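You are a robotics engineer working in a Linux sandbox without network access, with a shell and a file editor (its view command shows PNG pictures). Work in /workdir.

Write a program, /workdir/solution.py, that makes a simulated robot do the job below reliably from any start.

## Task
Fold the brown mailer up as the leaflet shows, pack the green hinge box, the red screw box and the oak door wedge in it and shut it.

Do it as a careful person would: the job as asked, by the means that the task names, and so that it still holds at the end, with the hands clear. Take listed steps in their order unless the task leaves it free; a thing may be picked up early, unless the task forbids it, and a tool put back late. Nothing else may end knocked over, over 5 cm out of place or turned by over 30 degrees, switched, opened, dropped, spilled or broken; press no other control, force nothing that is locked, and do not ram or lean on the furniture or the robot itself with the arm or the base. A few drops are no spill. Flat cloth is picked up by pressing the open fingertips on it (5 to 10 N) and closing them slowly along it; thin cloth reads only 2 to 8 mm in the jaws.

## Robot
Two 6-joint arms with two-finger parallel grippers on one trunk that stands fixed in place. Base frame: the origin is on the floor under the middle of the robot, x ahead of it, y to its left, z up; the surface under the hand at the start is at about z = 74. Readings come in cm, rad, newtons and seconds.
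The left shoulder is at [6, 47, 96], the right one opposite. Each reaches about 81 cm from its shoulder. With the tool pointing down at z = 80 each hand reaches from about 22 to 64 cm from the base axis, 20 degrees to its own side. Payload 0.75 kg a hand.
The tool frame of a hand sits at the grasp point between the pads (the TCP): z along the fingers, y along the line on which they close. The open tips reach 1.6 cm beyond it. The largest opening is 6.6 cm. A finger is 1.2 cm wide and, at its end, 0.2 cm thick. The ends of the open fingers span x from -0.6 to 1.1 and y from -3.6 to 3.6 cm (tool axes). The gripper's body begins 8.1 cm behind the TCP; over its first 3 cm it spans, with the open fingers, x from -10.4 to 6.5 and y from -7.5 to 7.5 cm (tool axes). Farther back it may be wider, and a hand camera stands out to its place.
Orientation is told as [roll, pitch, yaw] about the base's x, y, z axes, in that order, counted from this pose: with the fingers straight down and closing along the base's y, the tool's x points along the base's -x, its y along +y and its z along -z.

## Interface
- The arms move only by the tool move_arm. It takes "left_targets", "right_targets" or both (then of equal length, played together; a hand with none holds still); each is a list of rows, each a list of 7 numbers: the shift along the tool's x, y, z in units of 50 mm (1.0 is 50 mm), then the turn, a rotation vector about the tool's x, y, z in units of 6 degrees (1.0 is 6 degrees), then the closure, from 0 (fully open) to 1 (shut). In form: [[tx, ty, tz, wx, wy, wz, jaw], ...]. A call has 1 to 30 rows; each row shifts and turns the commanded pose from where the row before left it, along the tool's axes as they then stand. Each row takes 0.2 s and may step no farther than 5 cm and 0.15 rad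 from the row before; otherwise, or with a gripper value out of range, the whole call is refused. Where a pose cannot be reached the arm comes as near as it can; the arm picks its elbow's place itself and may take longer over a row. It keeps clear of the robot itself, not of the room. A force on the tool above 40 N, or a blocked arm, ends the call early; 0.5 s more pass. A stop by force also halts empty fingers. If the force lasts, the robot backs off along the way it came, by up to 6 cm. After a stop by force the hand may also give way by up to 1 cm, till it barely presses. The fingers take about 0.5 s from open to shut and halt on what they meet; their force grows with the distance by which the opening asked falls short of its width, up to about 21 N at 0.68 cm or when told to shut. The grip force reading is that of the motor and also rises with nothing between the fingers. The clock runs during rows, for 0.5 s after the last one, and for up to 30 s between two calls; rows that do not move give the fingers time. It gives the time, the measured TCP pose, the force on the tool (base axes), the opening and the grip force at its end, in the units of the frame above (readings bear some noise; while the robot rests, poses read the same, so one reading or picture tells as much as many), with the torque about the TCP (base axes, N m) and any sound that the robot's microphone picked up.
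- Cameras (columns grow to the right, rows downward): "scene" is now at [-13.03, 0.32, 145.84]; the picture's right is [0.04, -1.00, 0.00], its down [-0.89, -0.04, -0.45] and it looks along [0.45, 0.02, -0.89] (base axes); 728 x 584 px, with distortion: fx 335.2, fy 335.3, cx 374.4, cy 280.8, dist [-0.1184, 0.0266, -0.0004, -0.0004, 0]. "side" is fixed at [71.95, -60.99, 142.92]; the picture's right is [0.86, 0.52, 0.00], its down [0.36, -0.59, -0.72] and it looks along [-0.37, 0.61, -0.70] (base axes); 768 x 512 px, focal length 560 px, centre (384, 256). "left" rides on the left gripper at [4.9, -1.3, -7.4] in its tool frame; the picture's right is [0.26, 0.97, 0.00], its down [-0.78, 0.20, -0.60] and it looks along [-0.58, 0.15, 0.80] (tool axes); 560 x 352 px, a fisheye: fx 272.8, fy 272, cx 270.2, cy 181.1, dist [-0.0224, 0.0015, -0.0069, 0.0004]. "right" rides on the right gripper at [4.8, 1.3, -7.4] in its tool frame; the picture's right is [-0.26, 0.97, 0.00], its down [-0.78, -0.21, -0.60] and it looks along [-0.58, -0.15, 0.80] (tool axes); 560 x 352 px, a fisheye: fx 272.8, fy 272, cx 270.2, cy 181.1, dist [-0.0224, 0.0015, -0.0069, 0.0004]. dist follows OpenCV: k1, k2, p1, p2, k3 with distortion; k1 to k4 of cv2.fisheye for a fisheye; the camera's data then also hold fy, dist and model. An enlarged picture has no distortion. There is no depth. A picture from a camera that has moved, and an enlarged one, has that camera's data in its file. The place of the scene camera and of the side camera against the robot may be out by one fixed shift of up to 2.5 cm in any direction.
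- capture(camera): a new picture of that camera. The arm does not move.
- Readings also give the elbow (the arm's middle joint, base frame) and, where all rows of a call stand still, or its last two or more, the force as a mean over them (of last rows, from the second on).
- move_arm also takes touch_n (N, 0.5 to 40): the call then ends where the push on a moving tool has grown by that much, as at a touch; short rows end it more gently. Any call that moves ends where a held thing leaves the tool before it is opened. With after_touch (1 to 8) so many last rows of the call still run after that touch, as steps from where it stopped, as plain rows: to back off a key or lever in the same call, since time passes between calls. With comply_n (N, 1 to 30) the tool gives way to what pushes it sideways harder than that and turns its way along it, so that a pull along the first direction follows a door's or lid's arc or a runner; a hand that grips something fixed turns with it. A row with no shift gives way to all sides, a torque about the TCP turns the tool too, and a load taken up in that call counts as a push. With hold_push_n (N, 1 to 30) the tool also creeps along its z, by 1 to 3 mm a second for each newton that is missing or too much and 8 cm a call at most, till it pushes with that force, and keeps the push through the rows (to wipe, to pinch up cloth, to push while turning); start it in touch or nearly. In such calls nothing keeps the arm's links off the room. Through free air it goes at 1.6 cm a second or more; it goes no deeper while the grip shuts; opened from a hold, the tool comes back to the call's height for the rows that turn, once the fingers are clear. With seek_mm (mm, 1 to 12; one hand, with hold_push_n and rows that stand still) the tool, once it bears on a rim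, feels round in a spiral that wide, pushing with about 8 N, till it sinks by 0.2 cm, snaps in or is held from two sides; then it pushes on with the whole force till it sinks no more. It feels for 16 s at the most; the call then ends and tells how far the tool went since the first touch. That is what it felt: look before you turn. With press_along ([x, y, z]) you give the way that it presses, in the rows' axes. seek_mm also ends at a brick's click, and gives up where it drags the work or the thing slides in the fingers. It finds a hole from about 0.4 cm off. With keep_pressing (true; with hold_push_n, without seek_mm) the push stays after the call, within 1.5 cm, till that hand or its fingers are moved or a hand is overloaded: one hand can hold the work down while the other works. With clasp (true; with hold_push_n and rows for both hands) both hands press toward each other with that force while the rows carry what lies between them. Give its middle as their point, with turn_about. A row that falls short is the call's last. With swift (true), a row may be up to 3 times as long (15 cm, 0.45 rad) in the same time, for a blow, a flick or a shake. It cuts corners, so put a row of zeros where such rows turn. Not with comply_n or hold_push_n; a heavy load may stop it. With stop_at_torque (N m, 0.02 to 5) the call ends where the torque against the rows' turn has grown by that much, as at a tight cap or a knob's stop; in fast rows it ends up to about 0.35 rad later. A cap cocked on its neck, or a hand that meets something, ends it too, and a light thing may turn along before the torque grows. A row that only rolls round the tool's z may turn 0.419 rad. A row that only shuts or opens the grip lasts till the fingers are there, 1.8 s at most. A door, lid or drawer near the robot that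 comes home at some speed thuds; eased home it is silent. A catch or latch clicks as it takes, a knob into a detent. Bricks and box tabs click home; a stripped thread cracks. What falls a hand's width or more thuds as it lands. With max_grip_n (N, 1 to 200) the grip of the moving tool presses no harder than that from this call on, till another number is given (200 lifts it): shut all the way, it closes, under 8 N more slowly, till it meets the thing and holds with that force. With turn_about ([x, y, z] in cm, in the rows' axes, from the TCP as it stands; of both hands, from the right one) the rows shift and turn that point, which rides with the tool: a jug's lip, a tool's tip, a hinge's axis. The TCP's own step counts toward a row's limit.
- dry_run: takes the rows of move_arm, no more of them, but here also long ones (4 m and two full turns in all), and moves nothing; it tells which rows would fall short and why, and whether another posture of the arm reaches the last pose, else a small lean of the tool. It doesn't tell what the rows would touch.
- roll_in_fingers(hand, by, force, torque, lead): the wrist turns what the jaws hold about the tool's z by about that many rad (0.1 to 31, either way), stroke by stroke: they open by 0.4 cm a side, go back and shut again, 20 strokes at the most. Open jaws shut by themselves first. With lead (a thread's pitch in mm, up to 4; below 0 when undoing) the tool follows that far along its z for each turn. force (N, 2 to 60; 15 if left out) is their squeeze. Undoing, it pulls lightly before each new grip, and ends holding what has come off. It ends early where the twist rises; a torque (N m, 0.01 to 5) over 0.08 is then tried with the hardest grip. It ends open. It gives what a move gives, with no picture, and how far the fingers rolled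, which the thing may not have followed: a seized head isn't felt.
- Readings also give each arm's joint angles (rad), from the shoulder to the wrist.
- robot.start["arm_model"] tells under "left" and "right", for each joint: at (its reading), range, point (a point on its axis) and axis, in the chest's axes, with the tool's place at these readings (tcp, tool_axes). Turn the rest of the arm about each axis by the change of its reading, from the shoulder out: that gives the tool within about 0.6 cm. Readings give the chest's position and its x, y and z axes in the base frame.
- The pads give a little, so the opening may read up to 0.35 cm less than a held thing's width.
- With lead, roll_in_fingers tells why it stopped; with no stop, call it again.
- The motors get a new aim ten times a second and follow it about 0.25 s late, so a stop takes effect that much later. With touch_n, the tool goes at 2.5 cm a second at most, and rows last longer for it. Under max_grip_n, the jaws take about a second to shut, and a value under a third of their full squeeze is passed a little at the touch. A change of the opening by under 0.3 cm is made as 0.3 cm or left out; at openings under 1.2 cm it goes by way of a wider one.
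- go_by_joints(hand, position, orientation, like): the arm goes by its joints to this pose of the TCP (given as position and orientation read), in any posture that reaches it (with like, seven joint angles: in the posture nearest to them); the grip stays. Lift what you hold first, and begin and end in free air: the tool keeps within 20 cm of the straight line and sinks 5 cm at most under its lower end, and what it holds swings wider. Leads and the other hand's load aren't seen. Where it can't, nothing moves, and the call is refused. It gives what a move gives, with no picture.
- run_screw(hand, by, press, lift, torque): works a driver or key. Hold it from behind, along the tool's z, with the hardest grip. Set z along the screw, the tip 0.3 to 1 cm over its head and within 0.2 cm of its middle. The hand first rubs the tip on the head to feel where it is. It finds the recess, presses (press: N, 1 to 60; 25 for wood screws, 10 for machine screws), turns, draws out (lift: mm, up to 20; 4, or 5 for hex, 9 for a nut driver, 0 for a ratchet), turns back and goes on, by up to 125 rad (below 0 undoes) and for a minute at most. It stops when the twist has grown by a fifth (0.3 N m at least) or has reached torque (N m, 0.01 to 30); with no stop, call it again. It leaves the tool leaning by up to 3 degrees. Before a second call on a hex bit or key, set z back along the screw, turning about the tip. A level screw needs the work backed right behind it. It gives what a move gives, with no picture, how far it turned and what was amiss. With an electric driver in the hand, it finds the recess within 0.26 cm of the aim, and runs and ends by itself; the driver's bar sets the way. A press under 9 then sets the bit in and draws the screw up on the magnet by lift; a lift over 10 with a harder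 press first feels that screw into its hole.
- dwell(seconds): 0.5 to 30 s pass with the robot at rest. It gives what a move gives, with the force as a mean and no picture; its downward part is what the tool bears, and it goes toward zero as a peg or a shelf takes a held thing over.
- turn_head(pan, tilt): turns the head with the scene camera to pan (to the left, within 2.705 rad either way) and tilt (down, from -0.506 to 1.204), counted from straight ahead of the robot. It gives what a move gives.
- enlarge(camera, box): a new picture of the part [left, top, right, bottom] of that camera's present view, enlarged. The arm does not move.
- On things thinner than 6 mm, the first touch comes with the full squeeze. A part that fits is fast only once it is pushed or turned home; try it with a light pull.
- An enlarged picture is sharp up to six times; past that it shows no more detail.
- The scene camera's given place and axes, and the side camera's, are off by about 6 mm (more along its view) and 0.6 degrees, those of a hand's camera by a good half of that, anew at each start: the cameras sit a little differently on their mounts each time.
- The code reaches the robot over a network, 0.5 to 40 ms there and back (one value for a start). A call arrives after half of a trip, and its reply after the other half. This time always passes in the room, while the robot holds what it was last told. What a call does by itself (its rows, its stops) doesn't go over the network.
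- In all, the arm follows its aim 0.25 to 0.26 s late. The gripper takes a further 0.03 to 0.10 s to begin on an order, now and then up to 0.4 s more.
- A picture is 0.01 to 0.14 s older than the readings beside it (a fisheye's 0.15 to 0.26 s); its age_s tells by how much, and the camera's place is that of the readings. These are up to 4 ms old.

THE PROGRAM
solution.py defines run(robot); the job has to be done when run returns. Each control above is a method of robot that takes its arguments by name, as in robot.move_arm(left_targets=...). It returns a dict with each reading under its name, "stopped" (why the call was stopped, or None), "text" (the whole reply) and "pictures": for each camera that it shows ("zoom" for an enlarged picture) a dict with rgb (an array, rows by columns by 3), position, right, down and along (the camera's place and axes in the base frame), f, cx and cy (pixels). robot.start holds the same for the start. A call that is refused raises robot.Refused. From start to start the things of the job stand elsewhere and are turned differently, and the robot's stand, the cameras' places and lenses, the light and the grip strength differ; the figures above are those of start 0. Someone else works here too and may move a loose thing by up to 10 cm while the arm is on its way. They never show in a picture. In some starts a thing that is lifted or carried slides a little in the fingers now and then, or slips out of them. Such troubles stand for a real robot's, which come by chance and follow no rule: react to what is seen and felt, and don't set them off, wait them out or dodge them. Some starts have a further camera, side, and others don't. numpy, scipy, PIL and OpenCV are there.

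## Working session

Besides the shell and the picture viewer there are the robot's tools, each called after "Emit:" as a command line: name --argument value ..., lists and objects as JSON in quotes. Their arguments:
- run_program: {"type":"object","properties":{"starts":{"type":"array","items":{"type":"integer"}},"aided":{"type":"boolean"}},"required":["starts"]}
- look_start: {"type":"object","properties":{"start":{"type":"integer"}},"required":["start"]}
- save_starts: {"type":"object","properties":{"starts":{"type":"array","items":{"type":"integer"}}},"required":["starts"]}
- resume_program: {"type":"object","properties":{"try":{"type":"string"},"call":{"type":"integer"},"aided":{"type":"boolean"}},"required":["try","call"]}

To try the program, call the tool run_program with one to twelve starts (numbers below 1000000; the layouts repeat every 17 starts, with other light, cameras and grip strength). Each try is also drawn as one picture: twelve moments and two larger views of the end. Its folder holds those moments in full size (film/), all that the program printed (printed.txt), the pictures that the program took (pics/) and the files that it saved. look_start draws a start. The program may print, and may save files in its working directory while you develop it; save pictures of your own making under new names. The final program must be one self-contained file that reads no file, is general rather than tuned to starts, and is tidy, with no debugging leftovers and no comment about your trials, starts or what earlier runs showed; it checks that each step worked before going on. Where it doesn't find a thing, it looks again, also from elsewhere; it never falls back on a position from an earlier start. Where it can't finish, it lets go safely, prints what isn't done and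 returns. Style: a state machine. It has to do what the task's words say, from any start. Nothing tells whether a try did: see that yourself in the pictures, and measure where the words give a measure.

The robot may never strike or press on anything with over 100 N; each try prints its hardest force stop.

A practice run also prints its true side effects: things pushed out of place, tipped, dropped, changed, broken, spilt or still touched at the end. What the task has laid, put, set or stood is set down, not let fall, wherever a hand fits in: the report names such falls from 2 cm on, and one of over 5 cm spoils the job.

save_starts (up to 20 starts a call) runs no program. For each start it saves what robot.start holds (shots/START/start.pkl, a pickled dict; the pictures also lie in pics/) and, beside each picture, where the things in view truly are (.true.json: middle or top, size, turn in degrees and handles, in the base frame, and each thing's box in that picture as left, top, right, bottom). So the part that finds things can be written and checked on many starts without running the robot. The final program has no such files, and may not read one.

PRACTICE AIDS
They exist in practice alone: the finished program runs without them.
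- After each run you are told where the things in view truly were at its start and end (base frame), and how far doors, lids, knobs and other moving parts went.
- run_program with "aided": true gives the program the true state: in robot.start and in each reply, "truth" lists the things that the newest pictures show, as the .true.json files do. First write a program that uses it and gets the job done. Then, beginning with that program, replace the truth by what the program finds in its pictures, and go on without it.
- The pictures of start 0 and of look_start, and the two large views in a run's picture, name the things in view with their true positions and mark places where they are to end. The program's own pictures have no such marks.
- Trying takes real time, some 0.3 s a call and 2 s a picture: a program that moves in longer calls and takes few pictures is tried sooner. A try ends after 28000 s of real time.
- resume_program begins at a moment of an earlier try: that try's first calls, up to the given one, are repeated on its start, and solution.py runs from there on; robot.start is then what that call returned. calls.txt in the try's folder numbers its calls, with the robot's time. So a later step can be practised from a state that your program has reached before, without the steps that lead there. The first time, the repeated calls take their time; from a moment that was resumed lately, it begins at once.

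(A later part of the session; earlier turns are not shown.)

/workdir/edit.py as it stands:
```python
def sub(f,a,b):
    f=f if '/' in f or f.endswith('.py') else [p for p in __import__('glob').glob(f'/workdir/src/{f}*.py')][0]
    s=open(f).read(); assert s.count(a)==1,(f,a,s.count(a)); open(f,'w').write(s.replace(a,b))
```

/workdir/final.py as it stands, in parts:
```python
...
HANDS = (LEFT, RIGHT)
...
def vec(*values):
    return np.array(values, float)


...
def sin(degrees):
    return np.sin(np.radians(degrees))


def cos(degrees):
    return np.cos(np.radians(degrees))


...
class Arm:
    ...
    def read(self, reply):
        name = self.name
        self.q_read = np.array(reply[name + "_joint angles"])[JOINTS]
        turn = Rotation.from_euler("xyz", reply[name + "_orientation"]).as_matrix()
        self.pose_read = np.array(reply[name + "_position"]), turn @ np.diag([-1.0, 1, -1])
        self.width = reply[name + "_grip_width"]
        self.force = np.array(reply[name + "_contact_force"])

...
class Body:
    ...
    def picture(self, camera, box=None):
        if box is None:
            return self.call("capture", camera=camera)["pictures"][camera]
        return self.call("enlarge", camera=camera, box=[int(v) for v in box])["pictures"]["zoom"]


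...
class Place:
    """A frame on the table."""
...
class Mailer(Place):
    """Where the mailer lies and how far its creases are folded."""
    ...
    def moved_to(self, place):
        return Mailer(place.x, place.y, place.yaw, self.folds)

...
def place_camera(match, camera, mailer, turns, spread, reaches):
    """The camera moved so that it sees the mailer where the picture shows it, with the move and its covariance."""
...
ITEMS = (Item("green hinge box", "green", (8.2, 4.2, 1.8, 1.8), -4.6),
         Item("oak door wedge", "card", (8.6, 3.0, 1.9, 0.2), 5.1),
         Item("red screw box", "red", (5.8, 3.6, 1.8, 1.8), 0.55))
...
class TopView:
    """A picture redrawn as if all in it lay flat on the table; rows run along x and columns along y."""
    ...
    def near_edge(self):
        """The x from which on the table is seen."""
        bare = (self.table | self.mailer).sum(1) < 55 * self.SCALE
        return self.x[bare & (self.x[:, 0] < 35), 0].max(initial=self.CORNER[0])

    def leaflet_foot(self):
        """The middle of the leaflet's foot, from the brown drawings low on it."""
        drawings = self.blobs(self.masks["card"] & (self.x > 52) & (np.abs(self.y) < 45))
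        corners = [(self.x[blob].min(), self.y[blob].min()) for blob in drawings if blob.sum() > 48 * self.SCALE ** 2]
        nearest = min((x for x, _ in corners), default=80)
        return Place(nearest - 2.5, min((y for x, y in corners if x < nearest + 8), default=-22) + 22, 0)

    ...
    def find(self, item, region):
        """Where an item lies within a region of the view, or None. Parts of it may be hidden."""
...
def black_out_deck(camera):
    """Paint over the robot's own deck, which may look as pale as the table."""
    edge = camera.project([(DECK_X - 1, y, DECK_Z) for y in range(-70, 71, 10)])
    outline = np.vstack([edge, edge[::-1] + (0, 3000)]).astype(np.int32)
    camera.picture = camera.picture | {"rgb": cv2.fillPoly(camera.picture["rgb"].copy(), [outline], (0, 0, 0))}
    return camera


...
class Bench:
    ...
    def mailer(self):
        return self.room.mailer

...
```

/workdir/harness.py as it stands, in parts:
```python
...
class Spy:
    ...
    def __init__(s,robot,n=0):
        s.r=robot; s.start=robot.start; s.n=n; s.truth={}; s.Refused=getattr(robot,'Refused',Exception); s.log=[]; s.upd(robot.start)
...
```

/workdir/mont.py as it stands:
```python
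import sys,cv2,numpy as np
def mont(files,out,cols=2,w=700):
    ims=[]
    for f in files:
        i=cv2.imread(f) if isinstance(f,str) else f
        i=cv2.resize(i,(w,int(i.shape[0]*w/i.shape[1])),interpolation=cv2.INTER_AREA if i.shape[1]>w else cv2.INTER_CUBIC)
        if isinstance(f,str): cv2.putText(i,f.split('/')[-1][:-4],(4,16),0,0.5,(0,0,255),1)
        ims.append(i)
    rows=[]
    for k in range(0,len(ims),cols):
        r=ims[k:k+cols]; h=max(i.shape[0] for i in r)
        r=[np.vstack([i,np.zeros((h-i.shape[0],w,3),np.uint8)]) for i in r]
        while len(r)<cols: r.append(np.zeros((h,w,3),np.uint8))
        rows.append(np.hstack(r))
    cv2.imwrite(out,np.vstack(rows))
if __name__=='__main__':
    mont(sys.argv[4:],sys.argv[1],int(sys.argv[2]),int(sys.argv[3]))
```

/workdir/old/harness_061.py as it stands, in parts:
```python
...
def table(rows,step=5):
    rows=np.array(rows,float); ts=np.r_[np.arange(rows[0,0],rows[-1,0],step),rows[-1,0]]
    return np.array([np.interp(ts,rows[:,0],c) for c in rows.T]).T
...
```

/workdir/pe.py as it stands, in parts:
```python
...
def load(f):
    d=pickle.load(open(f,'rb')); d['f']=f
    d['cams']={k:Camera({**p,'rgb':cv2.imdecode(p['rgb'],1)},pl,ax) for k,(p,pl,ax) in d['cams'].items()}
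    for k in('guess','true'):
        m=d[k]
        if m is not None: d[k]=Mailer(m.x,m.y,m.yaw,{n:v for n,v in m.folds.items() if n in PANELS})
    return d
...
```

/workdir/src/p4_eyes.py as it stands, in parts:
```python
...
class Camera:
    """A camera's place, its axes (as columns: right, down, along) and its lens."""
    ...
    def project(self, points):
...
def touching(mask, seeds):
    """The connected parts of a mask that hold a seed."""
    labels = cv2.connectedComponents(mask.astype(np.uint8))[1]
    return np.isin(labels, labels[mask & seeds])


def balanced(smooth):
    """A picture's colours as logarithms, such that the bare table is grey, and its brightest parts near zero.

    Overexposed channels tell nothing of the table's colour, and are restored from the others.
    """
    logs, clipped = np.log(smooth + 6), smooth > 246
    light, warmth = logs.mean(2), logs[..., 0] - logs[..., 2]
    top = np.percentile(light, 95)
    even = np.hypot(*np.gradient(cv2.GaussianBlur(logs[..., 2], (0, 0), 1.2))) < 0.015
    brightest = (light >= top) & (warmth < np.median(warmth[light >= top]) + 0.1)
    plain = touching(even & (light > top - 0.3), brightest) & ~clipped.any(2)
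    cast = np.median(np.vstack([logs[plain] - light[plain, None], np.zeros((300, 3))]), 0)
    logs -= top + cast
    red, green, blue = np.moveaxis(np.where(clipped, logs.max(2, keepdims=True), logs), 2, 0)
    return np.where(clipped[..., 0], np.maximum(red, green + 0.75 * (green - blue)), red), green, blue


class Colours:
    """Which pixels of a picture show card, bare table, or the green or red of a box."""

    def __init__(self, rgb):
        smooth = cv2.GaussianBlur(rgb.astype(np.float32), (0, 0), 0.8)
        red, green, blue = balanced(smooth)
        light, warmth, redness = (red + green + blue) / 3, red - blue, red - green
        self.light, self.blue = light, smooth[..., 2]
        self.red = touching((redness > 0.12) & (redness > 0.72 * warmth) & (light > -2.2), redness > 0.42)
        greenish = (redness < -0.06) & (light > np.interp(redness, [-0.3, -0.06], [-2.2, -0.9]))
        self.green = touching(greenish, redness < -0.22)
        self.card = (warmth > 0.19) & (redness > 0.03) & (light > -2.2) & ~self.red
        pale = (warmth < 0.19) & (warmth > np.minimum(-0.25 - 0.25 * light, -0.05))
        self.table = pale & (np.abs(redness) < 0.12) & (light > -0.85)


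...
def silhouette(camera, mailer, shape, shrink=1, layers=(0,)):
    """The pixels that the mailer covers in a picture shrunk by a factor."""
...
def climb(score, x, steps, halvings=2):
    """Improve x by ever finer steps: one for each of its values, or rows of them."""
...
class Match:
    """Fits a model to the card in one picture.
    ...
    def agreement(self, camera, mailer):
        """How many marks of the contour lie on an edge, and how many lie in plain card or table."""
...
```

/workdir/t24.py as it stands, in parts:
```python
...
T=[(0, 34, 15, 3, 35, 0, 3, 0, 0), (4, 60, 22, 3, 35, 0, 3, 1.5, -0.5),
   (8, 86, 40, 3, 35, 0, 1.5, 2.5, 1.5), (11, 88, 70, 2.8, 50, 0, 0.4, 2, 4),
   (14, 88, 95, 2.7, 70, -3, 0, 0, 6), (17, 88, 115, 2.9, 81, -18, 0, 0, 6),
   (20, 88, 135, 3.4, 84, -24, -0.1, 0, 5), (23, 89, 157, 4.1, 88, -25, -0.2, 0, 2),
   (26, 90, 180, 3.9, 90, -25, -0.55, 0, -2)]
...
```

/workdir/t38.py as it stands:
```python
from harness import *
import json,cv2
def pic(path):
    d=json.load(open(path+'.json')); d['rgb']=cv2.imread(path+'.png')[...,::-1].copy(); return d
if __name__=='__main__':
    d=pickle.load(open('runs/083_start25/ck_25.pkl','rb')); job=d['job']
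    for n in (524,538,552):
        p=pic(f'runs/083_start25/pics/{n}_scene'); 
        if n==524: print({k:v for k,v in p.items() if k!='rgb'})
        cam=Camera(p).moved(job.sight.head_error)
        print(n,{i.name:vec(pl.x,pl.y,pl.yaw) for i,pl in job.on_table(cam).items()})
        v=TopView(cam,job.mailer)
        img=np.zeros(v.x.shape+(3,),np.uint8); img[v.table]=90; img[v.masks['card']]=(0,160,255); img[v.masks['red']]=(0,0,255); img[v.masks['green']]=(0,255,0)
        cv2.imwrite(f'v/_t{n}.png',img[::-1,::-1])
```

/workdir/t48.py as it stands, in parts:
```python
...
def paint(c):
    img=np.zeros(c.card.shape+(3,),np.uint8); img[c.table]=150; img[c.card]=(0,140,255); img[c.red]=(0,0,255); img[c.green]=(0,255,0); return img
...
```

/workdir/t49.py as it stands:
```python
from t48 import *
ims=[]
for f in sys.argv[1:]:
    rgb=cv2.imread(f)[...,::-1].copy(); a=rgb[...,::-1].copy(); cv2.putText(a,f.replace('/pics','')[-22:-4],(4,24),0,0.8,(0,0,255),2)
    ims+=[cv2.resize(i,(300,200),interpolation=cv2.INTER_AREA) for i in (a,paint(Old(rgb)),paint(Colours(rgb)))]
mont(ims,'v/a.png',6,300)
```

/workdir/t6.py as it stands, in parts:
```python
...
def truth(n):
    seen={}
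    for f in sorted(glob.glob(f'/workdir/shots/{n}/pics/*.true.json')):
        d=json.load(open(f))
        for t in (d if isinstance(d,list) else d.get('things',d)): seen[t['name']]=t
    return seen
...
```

View /workdir/v/a.png

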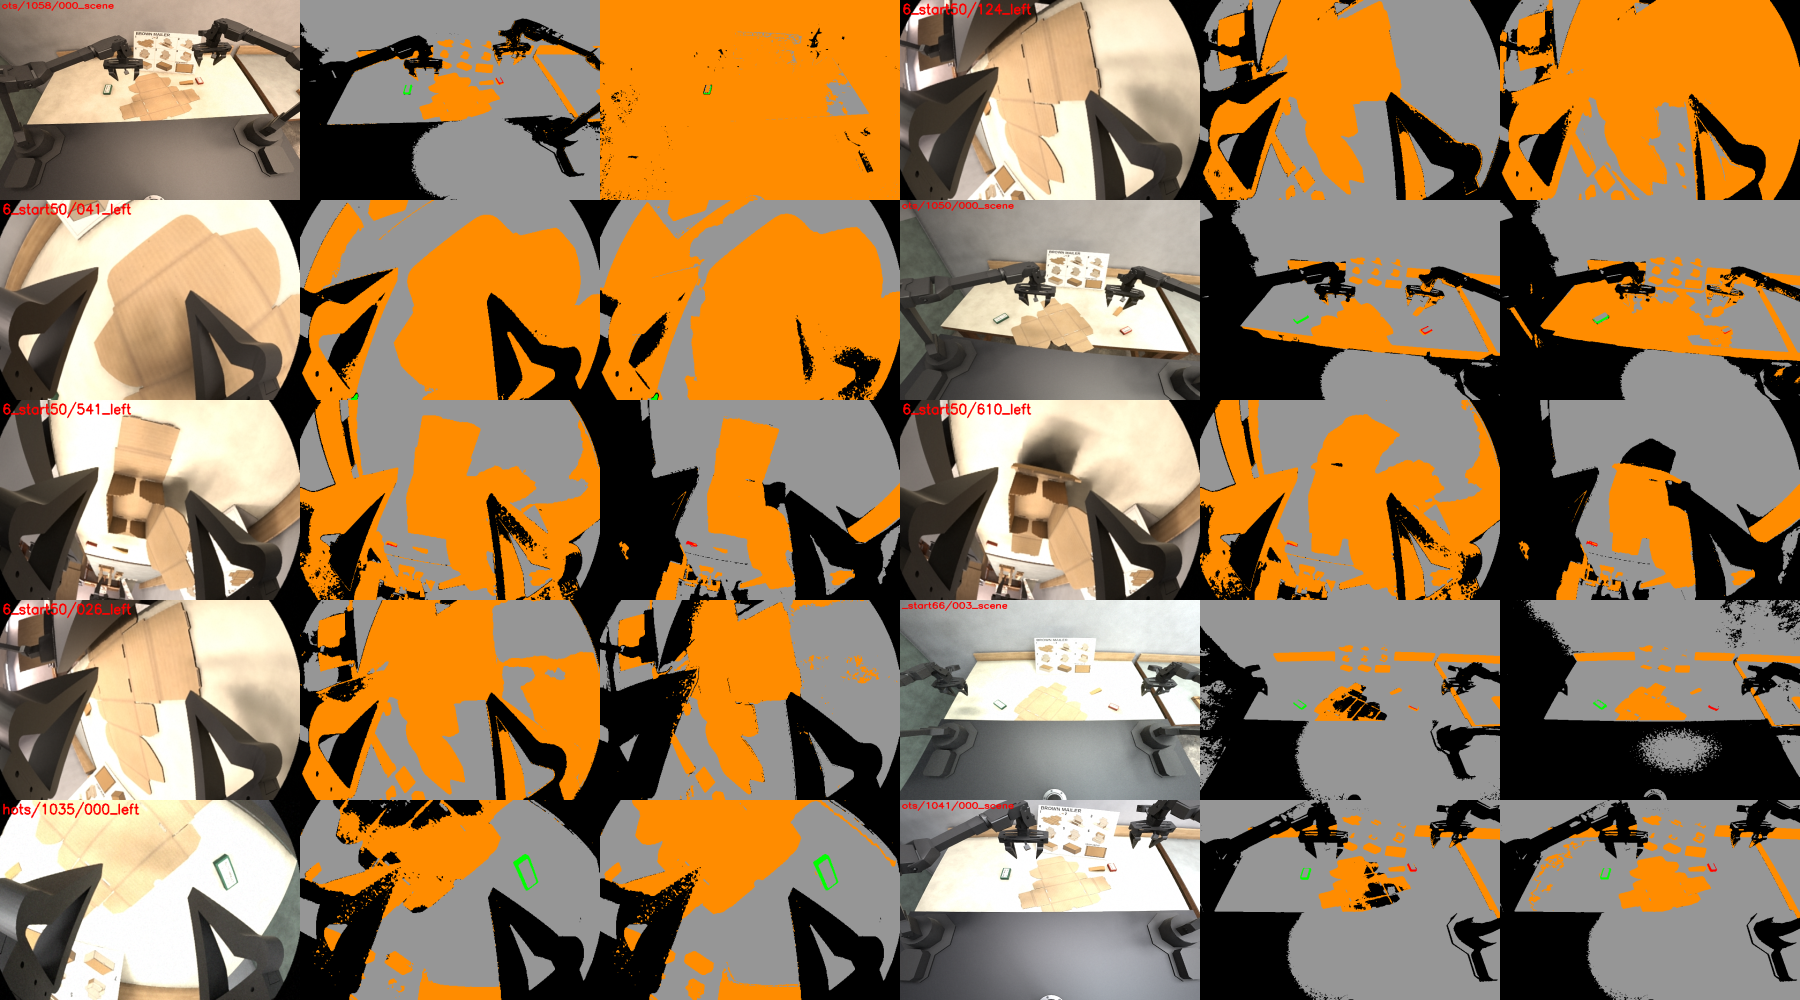

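```bash
cd /workdir && export OMP_NUM_THREADS=1 && cat > t50.py <<'E'
from t48 import *
from multiprocessing import Pool
def synth(f,seed):
    rng=np.random.default_rng(seed); rgb=cv2.imread(f)[...,::-1].copy(); o=Old(rgb)
    L=np.log(cv2.GaussianBlur(rgb.astype(np.float32),(0,0),0.8)+6); t=o.table&(o.light>-0.2)
    w0=np.median((L[...,0]-L[...,2])[t]); r0=np.median((L[...,0]-L[...,1])[t]); top=np.percentile(L.mean(2),95)
    w=rng.uniform(0,0.28); r=0.38*w-0.035+rng.uniform(-0.03,0.03); g=np.log(261)+rng.uniform(-0.12,0.38)-top
    d=np.array([0,-(r-r0),-(w-w0)]); d+=g-d.mean()
    out=np.clip(np.clip((rgb+6.)*np.exp(d)-6,0,255)+rng.normal(0,1.5,rgb.shape),0,255).astype(np.uint8)
    return out,o,(w,r,g+top-np.log(261))
def classes(red,green,blue):
    light, warmth, redness = (red + green + blue) / 3, red - blue, red - green
    isred = touching((redness > 0.12) & (redness > 0.72 * warmth) & (light > -2.2), redness > 0.42)
    card = (warmth > 0.19) & (redness > 0.03) & (light > -2.2) & ~isred
    pale = (warmth < 0.19) & (warmth > np.minimum(-0.25 - 0.25 * light, -0.05))
    return card, pale & (np.abs(redness) < 0.12) & (light > -0.85)
def finish(logs,clipped,top,cast):
    logs=logs-top-cast
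    red, green, blue = np.moveaxis(np.where(clipped, logs.max(2, keepdims=True), logs), 2, 0)
    return classes(np.where(clipped[..., 0], np.maximum(red, green + 0.75 * (green - blue)), red), green, blue)
from variants import casts
def one(a):
    f,seed=a; rgb,truth,par=synth(f,seed); o=Old(rgb)
    er=lambda m: cv2.erode(m.astype(np.uint8),np.ones((5,5)))>0
    C=er(truth.card&(truth.light>-1.1)); T=er(truth.table&(truth.light>-0.5)&(truth.warmth>-0.06))
    if C.sum()<500 or T.sum()<500: return None
    smooth = cv2.GaussianBlur(rgb.astype(np.float32), (0, 0), 0.8); logs,clipped=np.log(smooth+6),smooth>246; top=np.percentile(logs.mean(2),95)
    res={'old':(o.card,o.table)}; w,r,_=par; c=np.array([0,-r,-w]); cs={'true':c-c.mean()}|casts(logs,clipped,touching); est={}
    for k,c in cs.items(): res[k]=finish(logs,clipped,top,c); est[k]=c[0]-c[2]-w
    return f,seed,par,{k:(1-card[C].mean(),card[T].mean(),1-table[T].mean(),est.get(k,0)) for k,(card,table) in res.items()}
if __name__=='__main__':
    R=pickle.load(open('v/t48.pkl','rb')); fs=[x[0] for x in R if x[3]<0.004 and 'zoom' not in x[0]][:420]+[x[0] for x in R if x[3]<0.004 and 'zoom' in x[0]][:60]
    with Pool(2) as p: out=[x for x in p.map(one,[(f,i) for i,f in enumerate(fs)]) if x]
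    pickle.dump(out,open('v/t50.pkl','wb'))
    for k in out[0][3]:
        E=np.array([x[3][k] for x in out]); print('%-8s'%k,'card lost %.3f (>20%%: %d)'%(E[:,0].mean(),(E[:,0]>.2).sum()),'table as card %.3f (>10%%: %d)'%(E[:,1].mean(),(E[:,1]>.1).sum()),'table lost %.3f'%E[:,2].mean(),'dw',np.percentile(E[:,3],[0,2,10,50,90,98,100]).round(2),len(E))
E
cat > variants.py <<'E'
import numpy as np,cv2
def casts(logs,clipped,touching):
    light, warmth = logs.mean(2), logs[..., 0] - logs[..., 2]; top = np.percentile(light, 95); tint=logs-light[...,None]
    even = np.hypot(*np.gradient(cv2.GaussianBlur(logs[..., 2], (0, 0), 1.2))) < 0.015
    seedw=np.median(warmth[light >= top])
    brightest = (light >= top) & (warmth < seedw + 0.1); out={}
    out['oldcast']=np.median(tint[(light>top-0.3)&(warmth<seedw+0.15)],0)
    for depth in (0.3,0.45):
        region=touching(even & (light > top - depth), brightest)
        t=tint[region]; w=warmth[region]
        for lo,hi in ((70,90),(85,95),(90,99)):
            a,b=np.percentile(w,[lo,hi]); out[f'd{depth}p{lo}']=np.median(t[(w>=a)&(w<=b)],0)
    return out
E
time python3 t50.py
```

```text
old      card lost 0.130 (>20%: 86) table as card 0.013 (>10%: 9) table lost 0.016 dw [0. 0. 0. 0. 0. 0. 0.] 404
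true     card lost 0.047 (>20%: 30) table as card 0.000 (>10%: 0) table lost 0.000 dw [-0. -0.  0.  0.  0.  0.  0.] 404
oldcast  card lost 0.007 (>20%: 4) table as card 0.048 (>10%: 73) table lost 0.048 dw [-0.28 -0.27 -0.23 -0.08  0.    0.    0.01] 404
d0.3p70  card lost 0.014 (>20%: 7) table as card 0.016 (>10%: 9) table lost 0.017 dw [-0.28 -0.26 -0.2  -0.03  0.02  0.04  0.14] 404
d0.3p85  card lost 0.021 (>20%: 11) table as card 0.009 (>10%: 4) table lost 0.010 dw [-0.26 -0.24 -0.18 -0.    0.03  0.06  0.18] 404
d0.3p90  card lost 0.029 (>20%: 17) table as card 0.005 (>10%: 2) table lost 0.006 dw [-0.25 -0.22 -0.16  0.01  0.03  0.07  0.24] 404
d0.45p70 card lost 0.024 (>20%: 11) table as card 0.016 (>10%: 9) table lost 0.019 dw [-0.28 -0.26 -0.2  -0.03  0.02  0.08  0.28] 404
d0.45p85 card lost 0.030 (>20%: 15) table as card 0.009 (>10%: 4) table lost 0.012 dw [-0.26 -0.24 -0.18 -0.    0.03  0.09  0.3 ] 404
d0.45p90 card lost 0.039 (>20%: 21) table as card 0.005 (>10%: 2) table lost 0.008 dw [-0.25 -0.22 -0.16  0.01  0.04  0.12  0.3 ] 404
real	1m11.435s
user	1m59.931s
sys	0m7.651s
```

```bash
cd /workdir && export OMP_NUM_THREADS=1 && python3 - <<'E'
import pickle,numpy as np
out=pickle.load(open('v/t50.pkl','rb'))
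for f,seed,par,r in out:
    e=r['d0.3p85']
    if e[0]>.15 or e[1]>.08: print(f.replace('/pics','')[-26:],seed,np.round(par,2),'new',np.round(e,2),'old',np.round(r['old'][:2],2),'true',np.round(r['true'][:2],2))
E
```

```text
s/084_start39/039_left.png 3 [ 0.02 -0.04  0.28] new [0.17 0.   0.   0.01] old [0.71 0.  ] true [0.1 0. ]
/084_start19/066_right.png 31 [0.25 0.04 0.22] new [ 0.    0.1   0.1  -0.21] old [0.45 0.07] true [0.05 0.  ]
/086_start37/066_right.png 33 [0.12 0.02 0.33] new [ 0.64  0.    0.   -0.01] old [0.8  0.02] true [0.63 0.  ]
s/084_start19/035_left.png 81 [ 0.12 -0.01  0.34] new [1.   0.   0.   0.18] old [0.81 0.  ] true [0.68 0.  ]
s/084_start19/046_left.png 96 [0.2  0.06 0.15] new [ 0.    0.33  0.33 -0.16] old [0.12 0.21] true [0. 0.]
/086_start42/131_scene.png 116 [0.05 0.01 0.36] new [ 0.3   0.    0.   -0.05] old [0.6 0. ] true [0.5 0. ]
s/084_start39/012_left.png 162 [ 0.02 -0.04  0.2 ] new [0.28 0.   0.   0.02] old [0.64 0.  ] true [0.18 0.  ]
s/084_start19/012_left.png 197 [0.26 0.08 0.28] new [ 0.45  0.    0.   -0.1 ] old [0.72 0.03] true [0.56 0.  ]
/086_start37/058_right.png 223 [0.25 0.05 0.22] new [ 0.    0.22  0.22 -0.24] old [0.4  0.02] true [0. 0.]
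/084_start35/273_right.png 230 [ 0.   -0.03  0.34] new [0.93 0.   0.   0.18] old [0.69 0.  ] true [0.08 0.  ]
/084_start27/095_right.png 255 [0.23 0.05 0.27] new [ 0.    0.09  0.09 -0.22] old [0.01 0.02] true [0. 0.]
/084_start47/065_right.png 262 [0.24 0.06 0.32] new [ 0.52  0.    0.   -0.08] old [0.89 0.03] true [0.7 0. ]
shots/1057/000_scene.png 277 [0.14 0.   0.1 ] new [ 0.    0.25  0.25 -0.09] old [0.   0.01] true [0. 0.]
shots/1022/000_right.png 280 [0.28 0.08 0.26] new [ 0.    0.1   0.1  -0.23] old [0.06 0.06] true [0. 0.]
shots/1028/000_left.png 285 [ 0.01 -0.05  0.36] new [0.84 0.   0.   0.08] old [0.81 0.  ] true [0.65 0.  ]
shots/1001/000_scene.png 309 [ 0.07 -0.04  0.37] new [ 0.5  0.   0.  -0. ] old [0.73 0.  ] true [0.5 0. ]
shots/1010/000_left.png 323 [0.08 0.01 0.37] new [0.89 0.   0.   0.13] old [0.63 0.  ] true [0.28 0.  ]
s/084_start35/311_zoom.png 406 [ 0.02 -0.05  0.37] new [0.94 0.   0.01 0.17] old [0.72 0.  ] true [0.04 0.  ]
```

```bash
cd /workdir && export OMP_NUM_THREADS=1 && cat > variants.py <<'E'
import numpy as np,cv2
def casts(logs,clipped,touching):
    light, warmth = logs.mean(2), logs[..., 0] - logs[..., 2]; top = np.percentile(light, 95); tint=logs-light[...,None]
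    grad=np.hypot(*np.gradient(cv2.GaussianBlur(logs[..., 2], (0, 0), 1.2)))
    seedw=np.median(warmth[light >= top]); out={}
    B=logs[...,2]; tb=np.percentile(B,95)
    for name,region in (('A',touching((grad<0.015) & (light > top - 0.3), (light >= top) & (warmth < seedw + 0.1))),
                        ('B',touching((grad<0.008) & (light > top - 0.3), (light >= top) & (warmth < seedw + 0.05))),
                        ('C',touching((grad<0.008) & (light > top - 0.45), (light >= top) & (warmth < seedw + 0.05)))):
        d=-np.diff(logs[region],axis=1)
        for p in (85,93,97):
            r,y=np.percentile(d,p,axis=0); c=np.array([r,0,-y]); out[f'{name}p{p}']=c-c.mean()
    return out
E
time python3 t50.py
```

```text
old      card lost 0.130 (>20%: 86) table as card 0.013 (>10%: 9) table lost 0.016 dw [0. 0. 0. 0. 0. 0. 0.] 404
true     card lost 0.047 (>20%: 30) table as card 0.000 (>10%: 0) table lost 0.000 dw [-0. -0.  0.  0.  0.  0.  0.] 404
Ap85     card lost 0.017 (>20%: 9) table as card 0.013 (>10%: 7) table lost 0.013 dw [-0.27 -0.25 -0.2  -0.02  0.03  0.05  0.16] 404
Ap93     card lost 0.029 (>20%: 18) table as card 0.006 (>10%: 3) table lost 0.007 dw [-0.25 -0.23 -0.16  0.01  0.04  0.08  0.22] 404
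Ap97     card lost 0.041 (>20%: 21) table as card 0.003 (>10%: 1) table lost 0.004 dw [-0.24 -0.2  -0.12  0.02  0.05  0.09  0.28] 404
Bp85     card lost 0.008 (>20%: 7) table as card 0.016 (>10%: 11) table lost 0.017 dw [-0.27 -0.26 -0.2  -0.03  0.02  0.04  0.08] 404
Bp93     card lost 0.011 (>20%: 8) table as card 0.010 (>10%: 4) table lost 0.010 dw [-0.26 -0.24 -0.18 -0.    0.03  0.06  0.09] 404
Bp97     card lost 0.021 (>20%: 13) table as card 0.005 (>10%: 2) table lost 0.006 dw [-0.25 -0.22 -0.15  0.01  0.04  0.07  0.1 ] 404
Cp85     card lost 0.008 (>20%: 7) table as card 0.016 (>10%: 11) table lost 0.017 dw [-0.27 -0.26 -0.2  -0.03  0.02  0.04  0.08] 404
Cp93     card lost 0.012 (>20%: 8) table as card 0.010 (>10%: 4) table lost 0.010 dw [-0.26 -0.24 -0.18 -0.    0.03  0.06  0.09] 404
Cp97     card lost 0.021 (>20%: 13) table as card 0.005 (>10%: 2) table lost 0.006 dw [-0.25 -0.22 -0.15  0.01  0.04  0.07  0.1 ] 404
real	1m44.618s
user	2m53.700s
sys	0m15.641s
```

```bash
cd /workdir && export OMP_NUM_THREADS=1 && cat > _e.py <<'E'
s=open('src/p4_eyes.py').read()
a=s.index('def balanced('); b=s.index('class Colours:')
new='''def balanced(smooth):
    """A picture's red, green and blue as logarithms, such that bare table is grey, and about zero where brightest.

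    Overexposed table looks whiter than it is, so it counts less; overexposed channels are restored from the others.
    """
    logs, clipped = np.log(smooth + 6), smooth > 246
    light, warmth = logs.mean(2), logs[..., 0] - logs[..., 2]
    top = np.percentile(light, 95)
    brightest = (light >= top) & (warmth < np.median(warmth[light >= top]) + 0.05)
    even = np.hypot(*np.gradient(cv2.GaussianBlur(logs[..., 2], (0, 0), 1.2))) < 0.008
    plain = touching(even & (light > top - 0.3), brightest) | brightest
    rank = 50 + 46 * np.mean(clipped[plain, 0])
    reddish, yellowish = np.percentile(-np.diff(logs[plain]), rank, axis=0)
    logs -= vec(reddish, 0, -yellowish) + top - (reddish - yellowish) / 3
    red, green, blue = np.moveaxis(np.where(clipped, logs.max(2, keepdims=True), logs), 2, 0)
    return np.where(clipped[..., 0], np.maximum(red, green + 0.75 * (green - blue)), red), green, blue


'''
open('src/p4_eyes.py','w').write(s[:a]+new+s[b:])
E
python3 _e.py; python3 t48.py; P=runs/086_start50/pics; python3 t49.py shots/1058/pics/000_scene.png $P/124_left.png $P/041_left.png shots/1050/pics/000_scene.png $P/008_left.png $P/610_left.png $P/026_left.png runs/086_start66/pics/003_scene.png shots/1035/pics/000_left.png shots/1041/pics/000_scene.png
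```

```text
[0.02 0.05]
lost plain 903 [0. 0. 0. 0.]
    [('shots/1017/000_scene.png', np.float64(0.0)), ('runs/086_start45/137_scene.png', np.float64(0.0)), ('runs/086_start45/097_scene.png', np.float64(0.0)), ('shots/1054/000_scene.png', np.float64(0.0))]
lost clipped 528 [0.   0.01 0.04 0.09]
    [('runs/086_start50/541_left.png', np.float64(0.09)), ('runs/086_start50/435_left.png', np.float64(0.08)), ('runs/086_start50/503_left.png', np.float64(0.06)), ('runs/086_start50/117_left.png', np.float64(0.04))]
gained plain 903 [0.   0.01 0.01 0.01]
    [('shots/1014/000_left.png', np.float64(0.01)), ('shots/6/000_left.png', np.float64(0.01)), ('runs/084_start34/338_zoom.png', np.float64(0.01)), ('runs/084_start34/334_zoom.png', np.float64(0.01))]
gained clipped 528 [0.   0.   0.   0.07]
    [('shots/1035/000_left.png', np.float64(0.07)), ('runs/086_start66/003_scene.png', np.float64(0.01)), ('shots/1041/000_scene.png', np.float64(0.01)), ('runs/084_start21/072_right.png', np.float64(0.01))]
```

View /workdir/v/a.png

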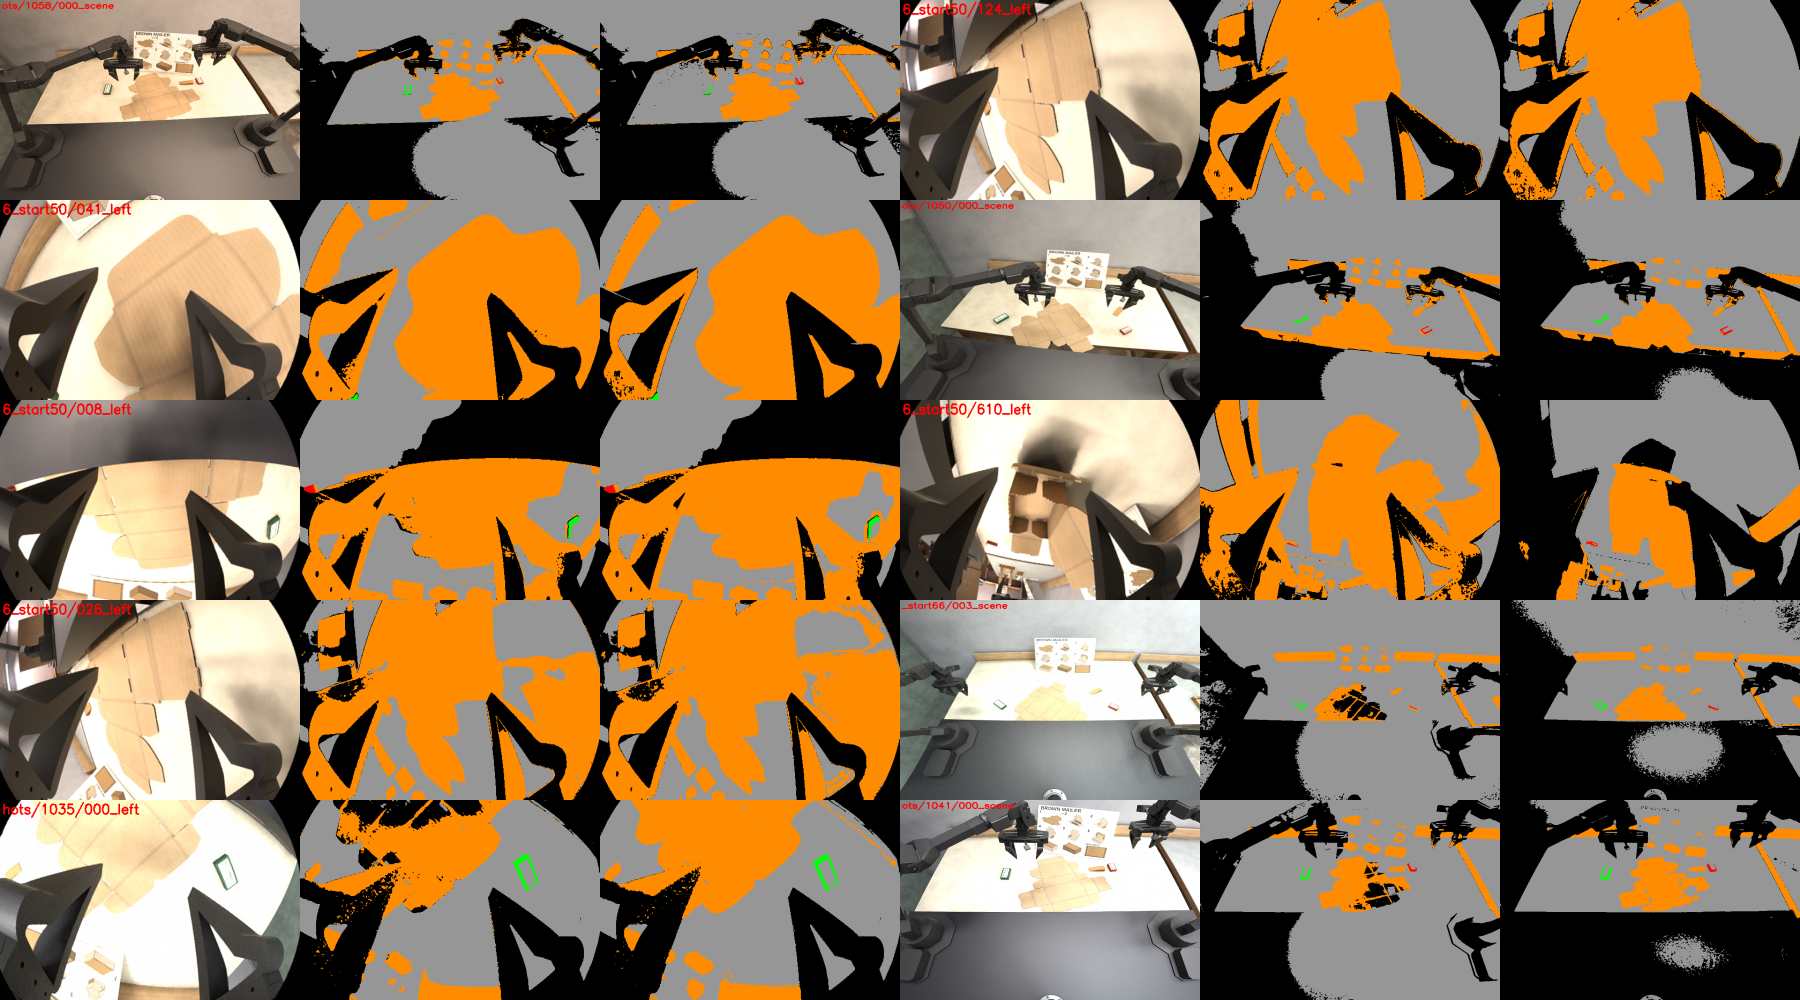

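```bash
cd /workdir && export OMP_NUM_THREADS=1 && cat > _e.py <<'E'
from edit import sub
sub('p4_eyes',"""    even = np.hypot(*np.gradient(""","""    brightest |= clipped[..., 0] & (smooth[..., 2] > 228)
    even = np.hypot(*np.gradient(""")
E
python3 _e.py; cat > variants.py <<'E'
import numpy as np,cv2
def casts(logs,clipped,touching):
    light, warmth = logs.mean(2), logs[..., 0] - logs[..., 2]; top = np.percentile(light, 95)
    even=np.hypot(*np.gradient(cv2.GaussianBlur(logs[..., 2], (0, 0), 1.2)))<0.008
    b=(light >= top) & (warmth < np.median(warmth[light >= top]) + 0.05); out={}
    for lim in (300,236,228,218):
        bb=b|(clipped[...,0]&(logs[...,2]>np.log(lim+6)))
        region=touching(even&(light>top-0.3),bb)|b
        r,y=np.percentile(-np.diff(logs[region]),50+46*clipped[region,0].mean(),axis=0); c=np.array([r,0,-y]); out[f'lim{lim}']=c-c.mean()
    return out
E
python3 t50.py; cat > t51.py <<'E'
from t48 import *
import harness
from multiprocessing import Pool
G=Match.__init__.__globals__; New=G['Colours']
blanks={'086_start50':(25.1,-4.5,-87),'086_start66':(35.2,7.9,147),'086_start64':(41.3,3.1,33)}
def one(a):
    run,f=a; p=pic(f[:-4]); out=[]; x,y,yaw=blanks[run]; m=Mailer(x+0.4*cos(yaw+90),y+0.4*sin(yaw+90),yaw)
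    for C in (Old,New):
        G['Colours']=C; match=Match(p,shrink=4)
        cam,_,_=place_camera(match,Camera(p),m,range(-12,13,4),np.repeat((4,8),3),(16,10,6,4,3)); out.append(match.agreement(cam,m))
    return out
if __name__=='__main__':
  for run in blanks:
    for hand in HANDS:
        fs=[f for f in sorted(glob.glob(f'runs/{run}/pics/*_{hand}.png')) if '/000_' not in f][:12]
        with Pool(2) as p: R=np.array(p.map(one,[(run,f) for f in fs]))
        ok=(R[...,0]>40)&(R[...,1]<0.3*R[...,0]); print(run,hand,'usable old/new',ok.sum(0),'hits',R[...,0].sum(0),'wrong',R[...,1].sum(0),flush=True)
E
python3 t51.py
```

```text
old      card lost 0.130 (>20%: 86) table as card 0.013 (>10%: 9) table lost 0.016 dw [0. 0. 0. 0. 0. 0. 0.] 404
true     card lost 0.047 (>20%: 30) table as card 0.000 (>10%: 0) table lost 0.000 dw [-0. -0.  0.  0.  0.  0.  0.] 404
lim300   card lost 0.014 (>20%: 9) table as card 0.007 (>10%: 3) table lost 0.007 dw [-0.25 -0.23 -0.16  0.    0.03  0.05  0.08] 404
lim236   card lost 0.025 (>20%: 14) table as card 0.005 (>10%: 0) table lost 0.005 dw [-0.25 -0.21 -0.15  0.    0.03  0.06  0.16] 404
lim228   card lost 0.046 (>20%: 23) table as card 0.004 (>10%: 0) table lost 0.005 dw [-0.25 -0.2  -0.14  0.    0.03  0.14  0.3 ] 404
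lim218   card lost 0.074 (>20%: 34) table as card 0.003 (>10%: 0) table lost 0.004 dw [-0.24 -0.19 -0.13  0.    0.04  0.19  0.3 ] 404
086_start50 left usable old/new [ 5 10] hits [1547 1730] wrong [749 175]
086_start50 right usable old/new [ 8 11] hits [1578 1700] wrong [438 187]
086_start66 left usable old/new [12 11] hits [1649 1642] wrong [76 95]
086_start66 right usable old/new [ 9 12] hits [1624 1729] wrong [206  36]
086_start64 left usable old/new [12 12] hits [1534 1533] wrong [200 182]
086_start64 right usable old/new [10 10] hits [1398 1379] wrong [201 128]
```

```bash
cd /workdir && export OMP_NUM_THREADS=1 && sed -i 's/smooth\[..., 2\] > 228/smooth[..., 2] > 240/' src/p4_eyes.py && python3 t51.py | head -4; cp src/p4_eyes.py /tmp/p4_240.py; sed -i '/brightest |= clipped/d' src/p4_eyes.py;  python3 t51.py | head -4; cat t40.py
```

```text
086_start50 left usable old/new [ 5 10] hits [1547 1739] wrong [749 237]
086_start50 right usable old/new [ 8 10] hits [1578 1592] wrong [438 262]
086_start66 left usable old/new [12 11] hits [1649 1642] wrong [76 95]
086_start66 right usable old/new [ 9 12] hits [1624 1730] wrong [206  36]
086_start50 left usable old/new [5 9] hits [1547 1608] wrong [749 409]
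086_start50 right usable old/new [ 8 10] hits [1578 1592] wrong [438 262]
086_start66 left usable old/new [12 11] hits [1649 1642] wrong [76 95]
086_start66 right usable old/new [ 9 12] hits [1624 1730] wrong [206  35]
from t38 import *
import glob
for r in sys.argv[1:]:
    s=''
    for f in sorted(glob.glob(f'runs/{r}/pics/*_scene.png'))[2:]:
        n=int(f.split('/')[-1][:3]); cam=Camera(pic(f[:-4])); v=TopView(cam,Mailer(0,0,0))
        out=[]
        for i in ITEMS:
            p=v.find(i,(v.x<70)&(abs(v.y)>20)&((v.x<58)|(abs(v.y)>38)))
            if p: out.append(f'{i.name[0]}{p.x:.0f}/{p.y:.0f}')
        s+=f' {n}:'+','.join(out)
    print(r,s)Traceback (most recent call last):
  File "/workdir/t51.py", line 17, in <module>
    ok=(R[...,0]>40)&(R[...,1]<0.3*R[...,0]); print(run,hand,'usable old/new',ok.sum(0),'hits',R[...,0].sum(0),'wrong',R[...,1].sum(0),flush=True)
                                              ~~~~~^^^^^^^^^^^^^^^^^^^^^^^^^^^^^^^^^^^^^^^^^^^^^^^^^^^^^^^^^^^^^^^^^^^^^^^^^^^^^^^^^^^^^^^^^^^^^^^
BrokenPipeError: [Errno 32] Broken pipe
Exception ignored on flushing sys.stdout:
BrokenPipeError: [Errno 32] Broken pipe
Traceback (most recent call last):
  File "/workdir/t51.py", line 17, in <module>
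    ok=(R[...,0]>40)&(R[...,1]<0.3*R[...,0]); print(run,hand,'usable old/new',ok.sum(0),'hits',R[...,0].sum(0),'wrong',R[...,1].sum(0),flush=True)
                                              ~~~~~^^^^^^^^^^^^^^^^^^^^^^^^^^^^^^^^^^^^^^^^^^^^^^^^^^^^^^^^^^^^^^^^^^^^^^^^^^^^^^^^^^^^^^^^^^^^^^^
BrokenPipeError: [Errno 32] Broken pipe
Exception ignored on flushing sys.stdout:
BrokenPipeError: [Errno 32] Broken pipe
```

```bash
cd /workdir && export OMP_NUM_THREADS=1 && cp /tmp/p4_240.py src/p4_eyes.py && cat > t52.py <<'E'
from t48 import *
from multiprocessing import Pool
G=Match.__init__.__globals__; New=G['Colours']
def one(f):
    p=pic(f[:-4]); out=[]
    for C in (Old,New):
        G['Colours']=C; camera=black_out_deck(Camera(p)); mailer=Mailer(0,0,0); match=Match(camera.picture,shrink=2)
        def overlap(x): return match.overlap(camera, mailer.moved_to(Place(*x)))
        grid = sorted(itertools.product(range(22, 60, 5), range(-30, 31, 5), range(-180, 180, 20)), key=overlap)
        x=max([climb(overlap, vec(*x), (2.5, 2.5, 10), 3) for x in grid[-6:]],key=overlap)
        blank=mailer.moved_to(Place(*x)); ratio=overlap(x)/silhouette(camera,blank, match.evidence.shape, match.shrink).sum()
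        v=TopView(camera,blank); foot=v.leaflet_foot(); region=(v.x-foot.x<15*(abs(v.y-foot.y)>26))
        its=[v.find(i,region) for i in ITEMS]
        out.append(f'{x.round(0)} r{ratio:.2f} foot {foot.x:.0f}/{foot.y:.0f} edge {v.near_edge():.0f} '+' '.join(f'{q.x:.0f}/{q.y:.0f}' if q else '--' for q in its))
    return f,out
if __name__=='__main__':
    fs=sorted(glob.glob('runs/08[46]_*/pics/003_scene.png'))+[f'shots/{n}/pics/000_scene.png' for n in (1041,1038,1000,1055,1058,1050,1010,1043)]
    with Pool(2) as p:
        for f,o in p.imap(one,fs): print(f.split('/')[1],o[0],'\n      new  ' +o[1] if o[0][:12]!=o[1][:12] or o[0].split('foot')[1]!=o[1].split('foot')[1] else 'same '+o[1].split('] ')[1][:5],flush=True)
E
python3 t52.py
```

```text
084_start21 [ 33.  -8. -72.] r0.82 foot 58/-12 edge 21 46/23 49/-25 51/-34 
      new  [ 34.  -8. -72.] r0.78 foot 58/-12 edge 21 46/23 50/-25 50/-34
084_start23 [ 31.  -8. -99.] r0.85 foot 64/-9 edge 21 24/39 41/-33 27/-37 same r0.86
084_start29 [  35.   -8. -110.] r0.89 foot 65/-9 edge 22 37/24 34/-38 24/-34 same r0.91
084_start35 [50. -2. 90.] r0.89 foot 70/-12 edge 20 43/21 51/-37 30/-30 same r0.88
084_start47 [42.  5. 34.] r0.88 foot 78/2 edge 27 39/41 55/-27 39/-30 
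      new  [41.  5. 34.] r0.86 foot 78/2 edge 27 39/41 55/-28 39/-30
084_start49 [ 34.   9. 146.] r0.69 foot 64/-6 edge 20 33/34 45/-27 -- 
      new  [ 33.   9. 146.] r0.58 foot 65/-6 edge 20 34/34 45/-27 30/-35
086_start38 [ 34.  -5. -72.] r0.83 foot 59/-9 edge 21 47/26 50/-22 51/-31 same r0.82
086_start41 [ 35.   3. -66.] r0.84 foot 69/5 edge 22 42/32 40/-40 40/-27 same r0.83
086_start43 [ 28.  -4. -62.] r0.75 foot 64/-8 edge 21 36/28 27/-42 33/-30 
      new  [ 28.  -4. -62.] r0.73 foot 64/-8 edge 21 36/28 27/-42 32/-30
086_start45 [  32.   -2. -102.] r0.84 foot 65/-0 edge 21 23/29 37/-35 52/-37 
      new  [  32.   -2. -102.] r0.82 foot 66/-0 edge 21 23/29 37/-35 52/-37
086_start50 [ 22.  -5. -86.] r0.57 foot 57/-11 edge 20 38/29 34/-34 -- 
      new  [ 22.  -5. -86.] r0.51 foot 57/-11 edge 21 38/29 34/-34 --
086_start64 [42.  6. 32.] r0.86 foot 77/4 edge 28 40/41 55/-26 40/-28 
      new  [41.  6. 32.] r0.80 foot 78/4 edge 28 40/41 56/-26 40/-28
086_start66 [ 32.   8. 148.] r0.34 foot 65/-7 edge 21 33/34 45/-27 -- 
      new  [ 34.   8. 146.] r0.69 foot 65/-7 edge 21 33/34 45/-27 --
1041 [ 34.  -6. -72.] r0.68 foot 60/-11 edge 21 47/26 51/-24 52/-33 same r0.77
1038 [49. -0. 89.] r0.90 foot 64/-8 edge 21 42/23 69/-43 29/-27 
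      new  [50.  0. 89.] r0.80 foot 68/-6 edge 21 42/23 50/-34 29/-27
1000 [ 34. -20. -75.] r0.80 foot 67/-17 edge 23 32/31 56/-43 53/-33 same r0.68
1055 [50. -1. 89.] r0.82 foot 69/-10 edge 20 42/22 51/-35 30/-28 
      new  [50. -1. 88.] r0.64 foot 69/-10 edge 20 42/23 51/-35 30/-28
1058 [ 37.  -7. -72.] r0.92 foot 62/-11 edge 23 49/25 53/-27 55/-33 
      new  [ 37.  -7. -72.] r0.93 foot 62/-11 edge 23 -- 54/-24 55/-33
1050 [40.  3. 32.] r0.92 foot 50/-23 edge 26 37/39 56/30 37/-30 
      new  [40.  3. 32.] r0.87 foot 50/-21 edge 26 37/39 -- 37/-30
1010 [ 33.   2. -66.] r0.83 foot 67/3 edge 21 41/30 38/-42 38/-29 
      new  [ 33.   2. -66.] r0.83 foot 67/3 edge 21 41/30 39/-42 38/-29
1043 [ 32.  -6. -98.] r0.85 foot 64/-7 edge 21 24/41 42/-31 28/-35 
      new  [ 32.  -6. -98.] r0.85 foot 64/-7 edge 21 24/41 41/-31 28/-35
```

```bash
cd /workdir && export OMP_NUM_THREADS=1 && cat > t53.py <<'E'
from t48 import *
ims=[]
for f in sys.argv[1:]:
    p=pic(f[:-4]); cam=black_out_deck(Camera(p)); rgb=cam.picture['rgb']; px=cam.project([(66,50,74),(20,50,74),(66,-50,74),(20,-50,74)]); (l,t),(r,b)=np.clip(px.min(0),0,None).astype(int),px.max(0).astype(int)
    a=rgb[...,::-1].copy(); red,green,blue=balanced(cv2.GaussianBlur(rgb.astype(np.float32),(0,0),0.8)); w=red-blue
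    row=[cv2.resize(i[t:b,l:r],(450,220),interpolation=cv2.INTER_AREA) for i in (a,paint(Old(rgb)),paint(Colours(rgb)),cv2.applyColorMap(np.clip((w+0.1)*510,0,255).astype(np.uint8),cv2.COLORMAP_JET))]
    cv2.putText(row[0],f.split('/')[1],(4,20),0,0.6,(0,0,255),2); ims+=row
mont(ims,'v/a.png',4,450)
E
python3 t53.py shots/1055/pics/000_scene.png runs/084_start49/pics/003_scene.png runs/086_start50/pics/003_scene.png shots/1058/pics/000_scene.png runs/086_start66/pics/003_scene.png
```

```text
(no output)
```

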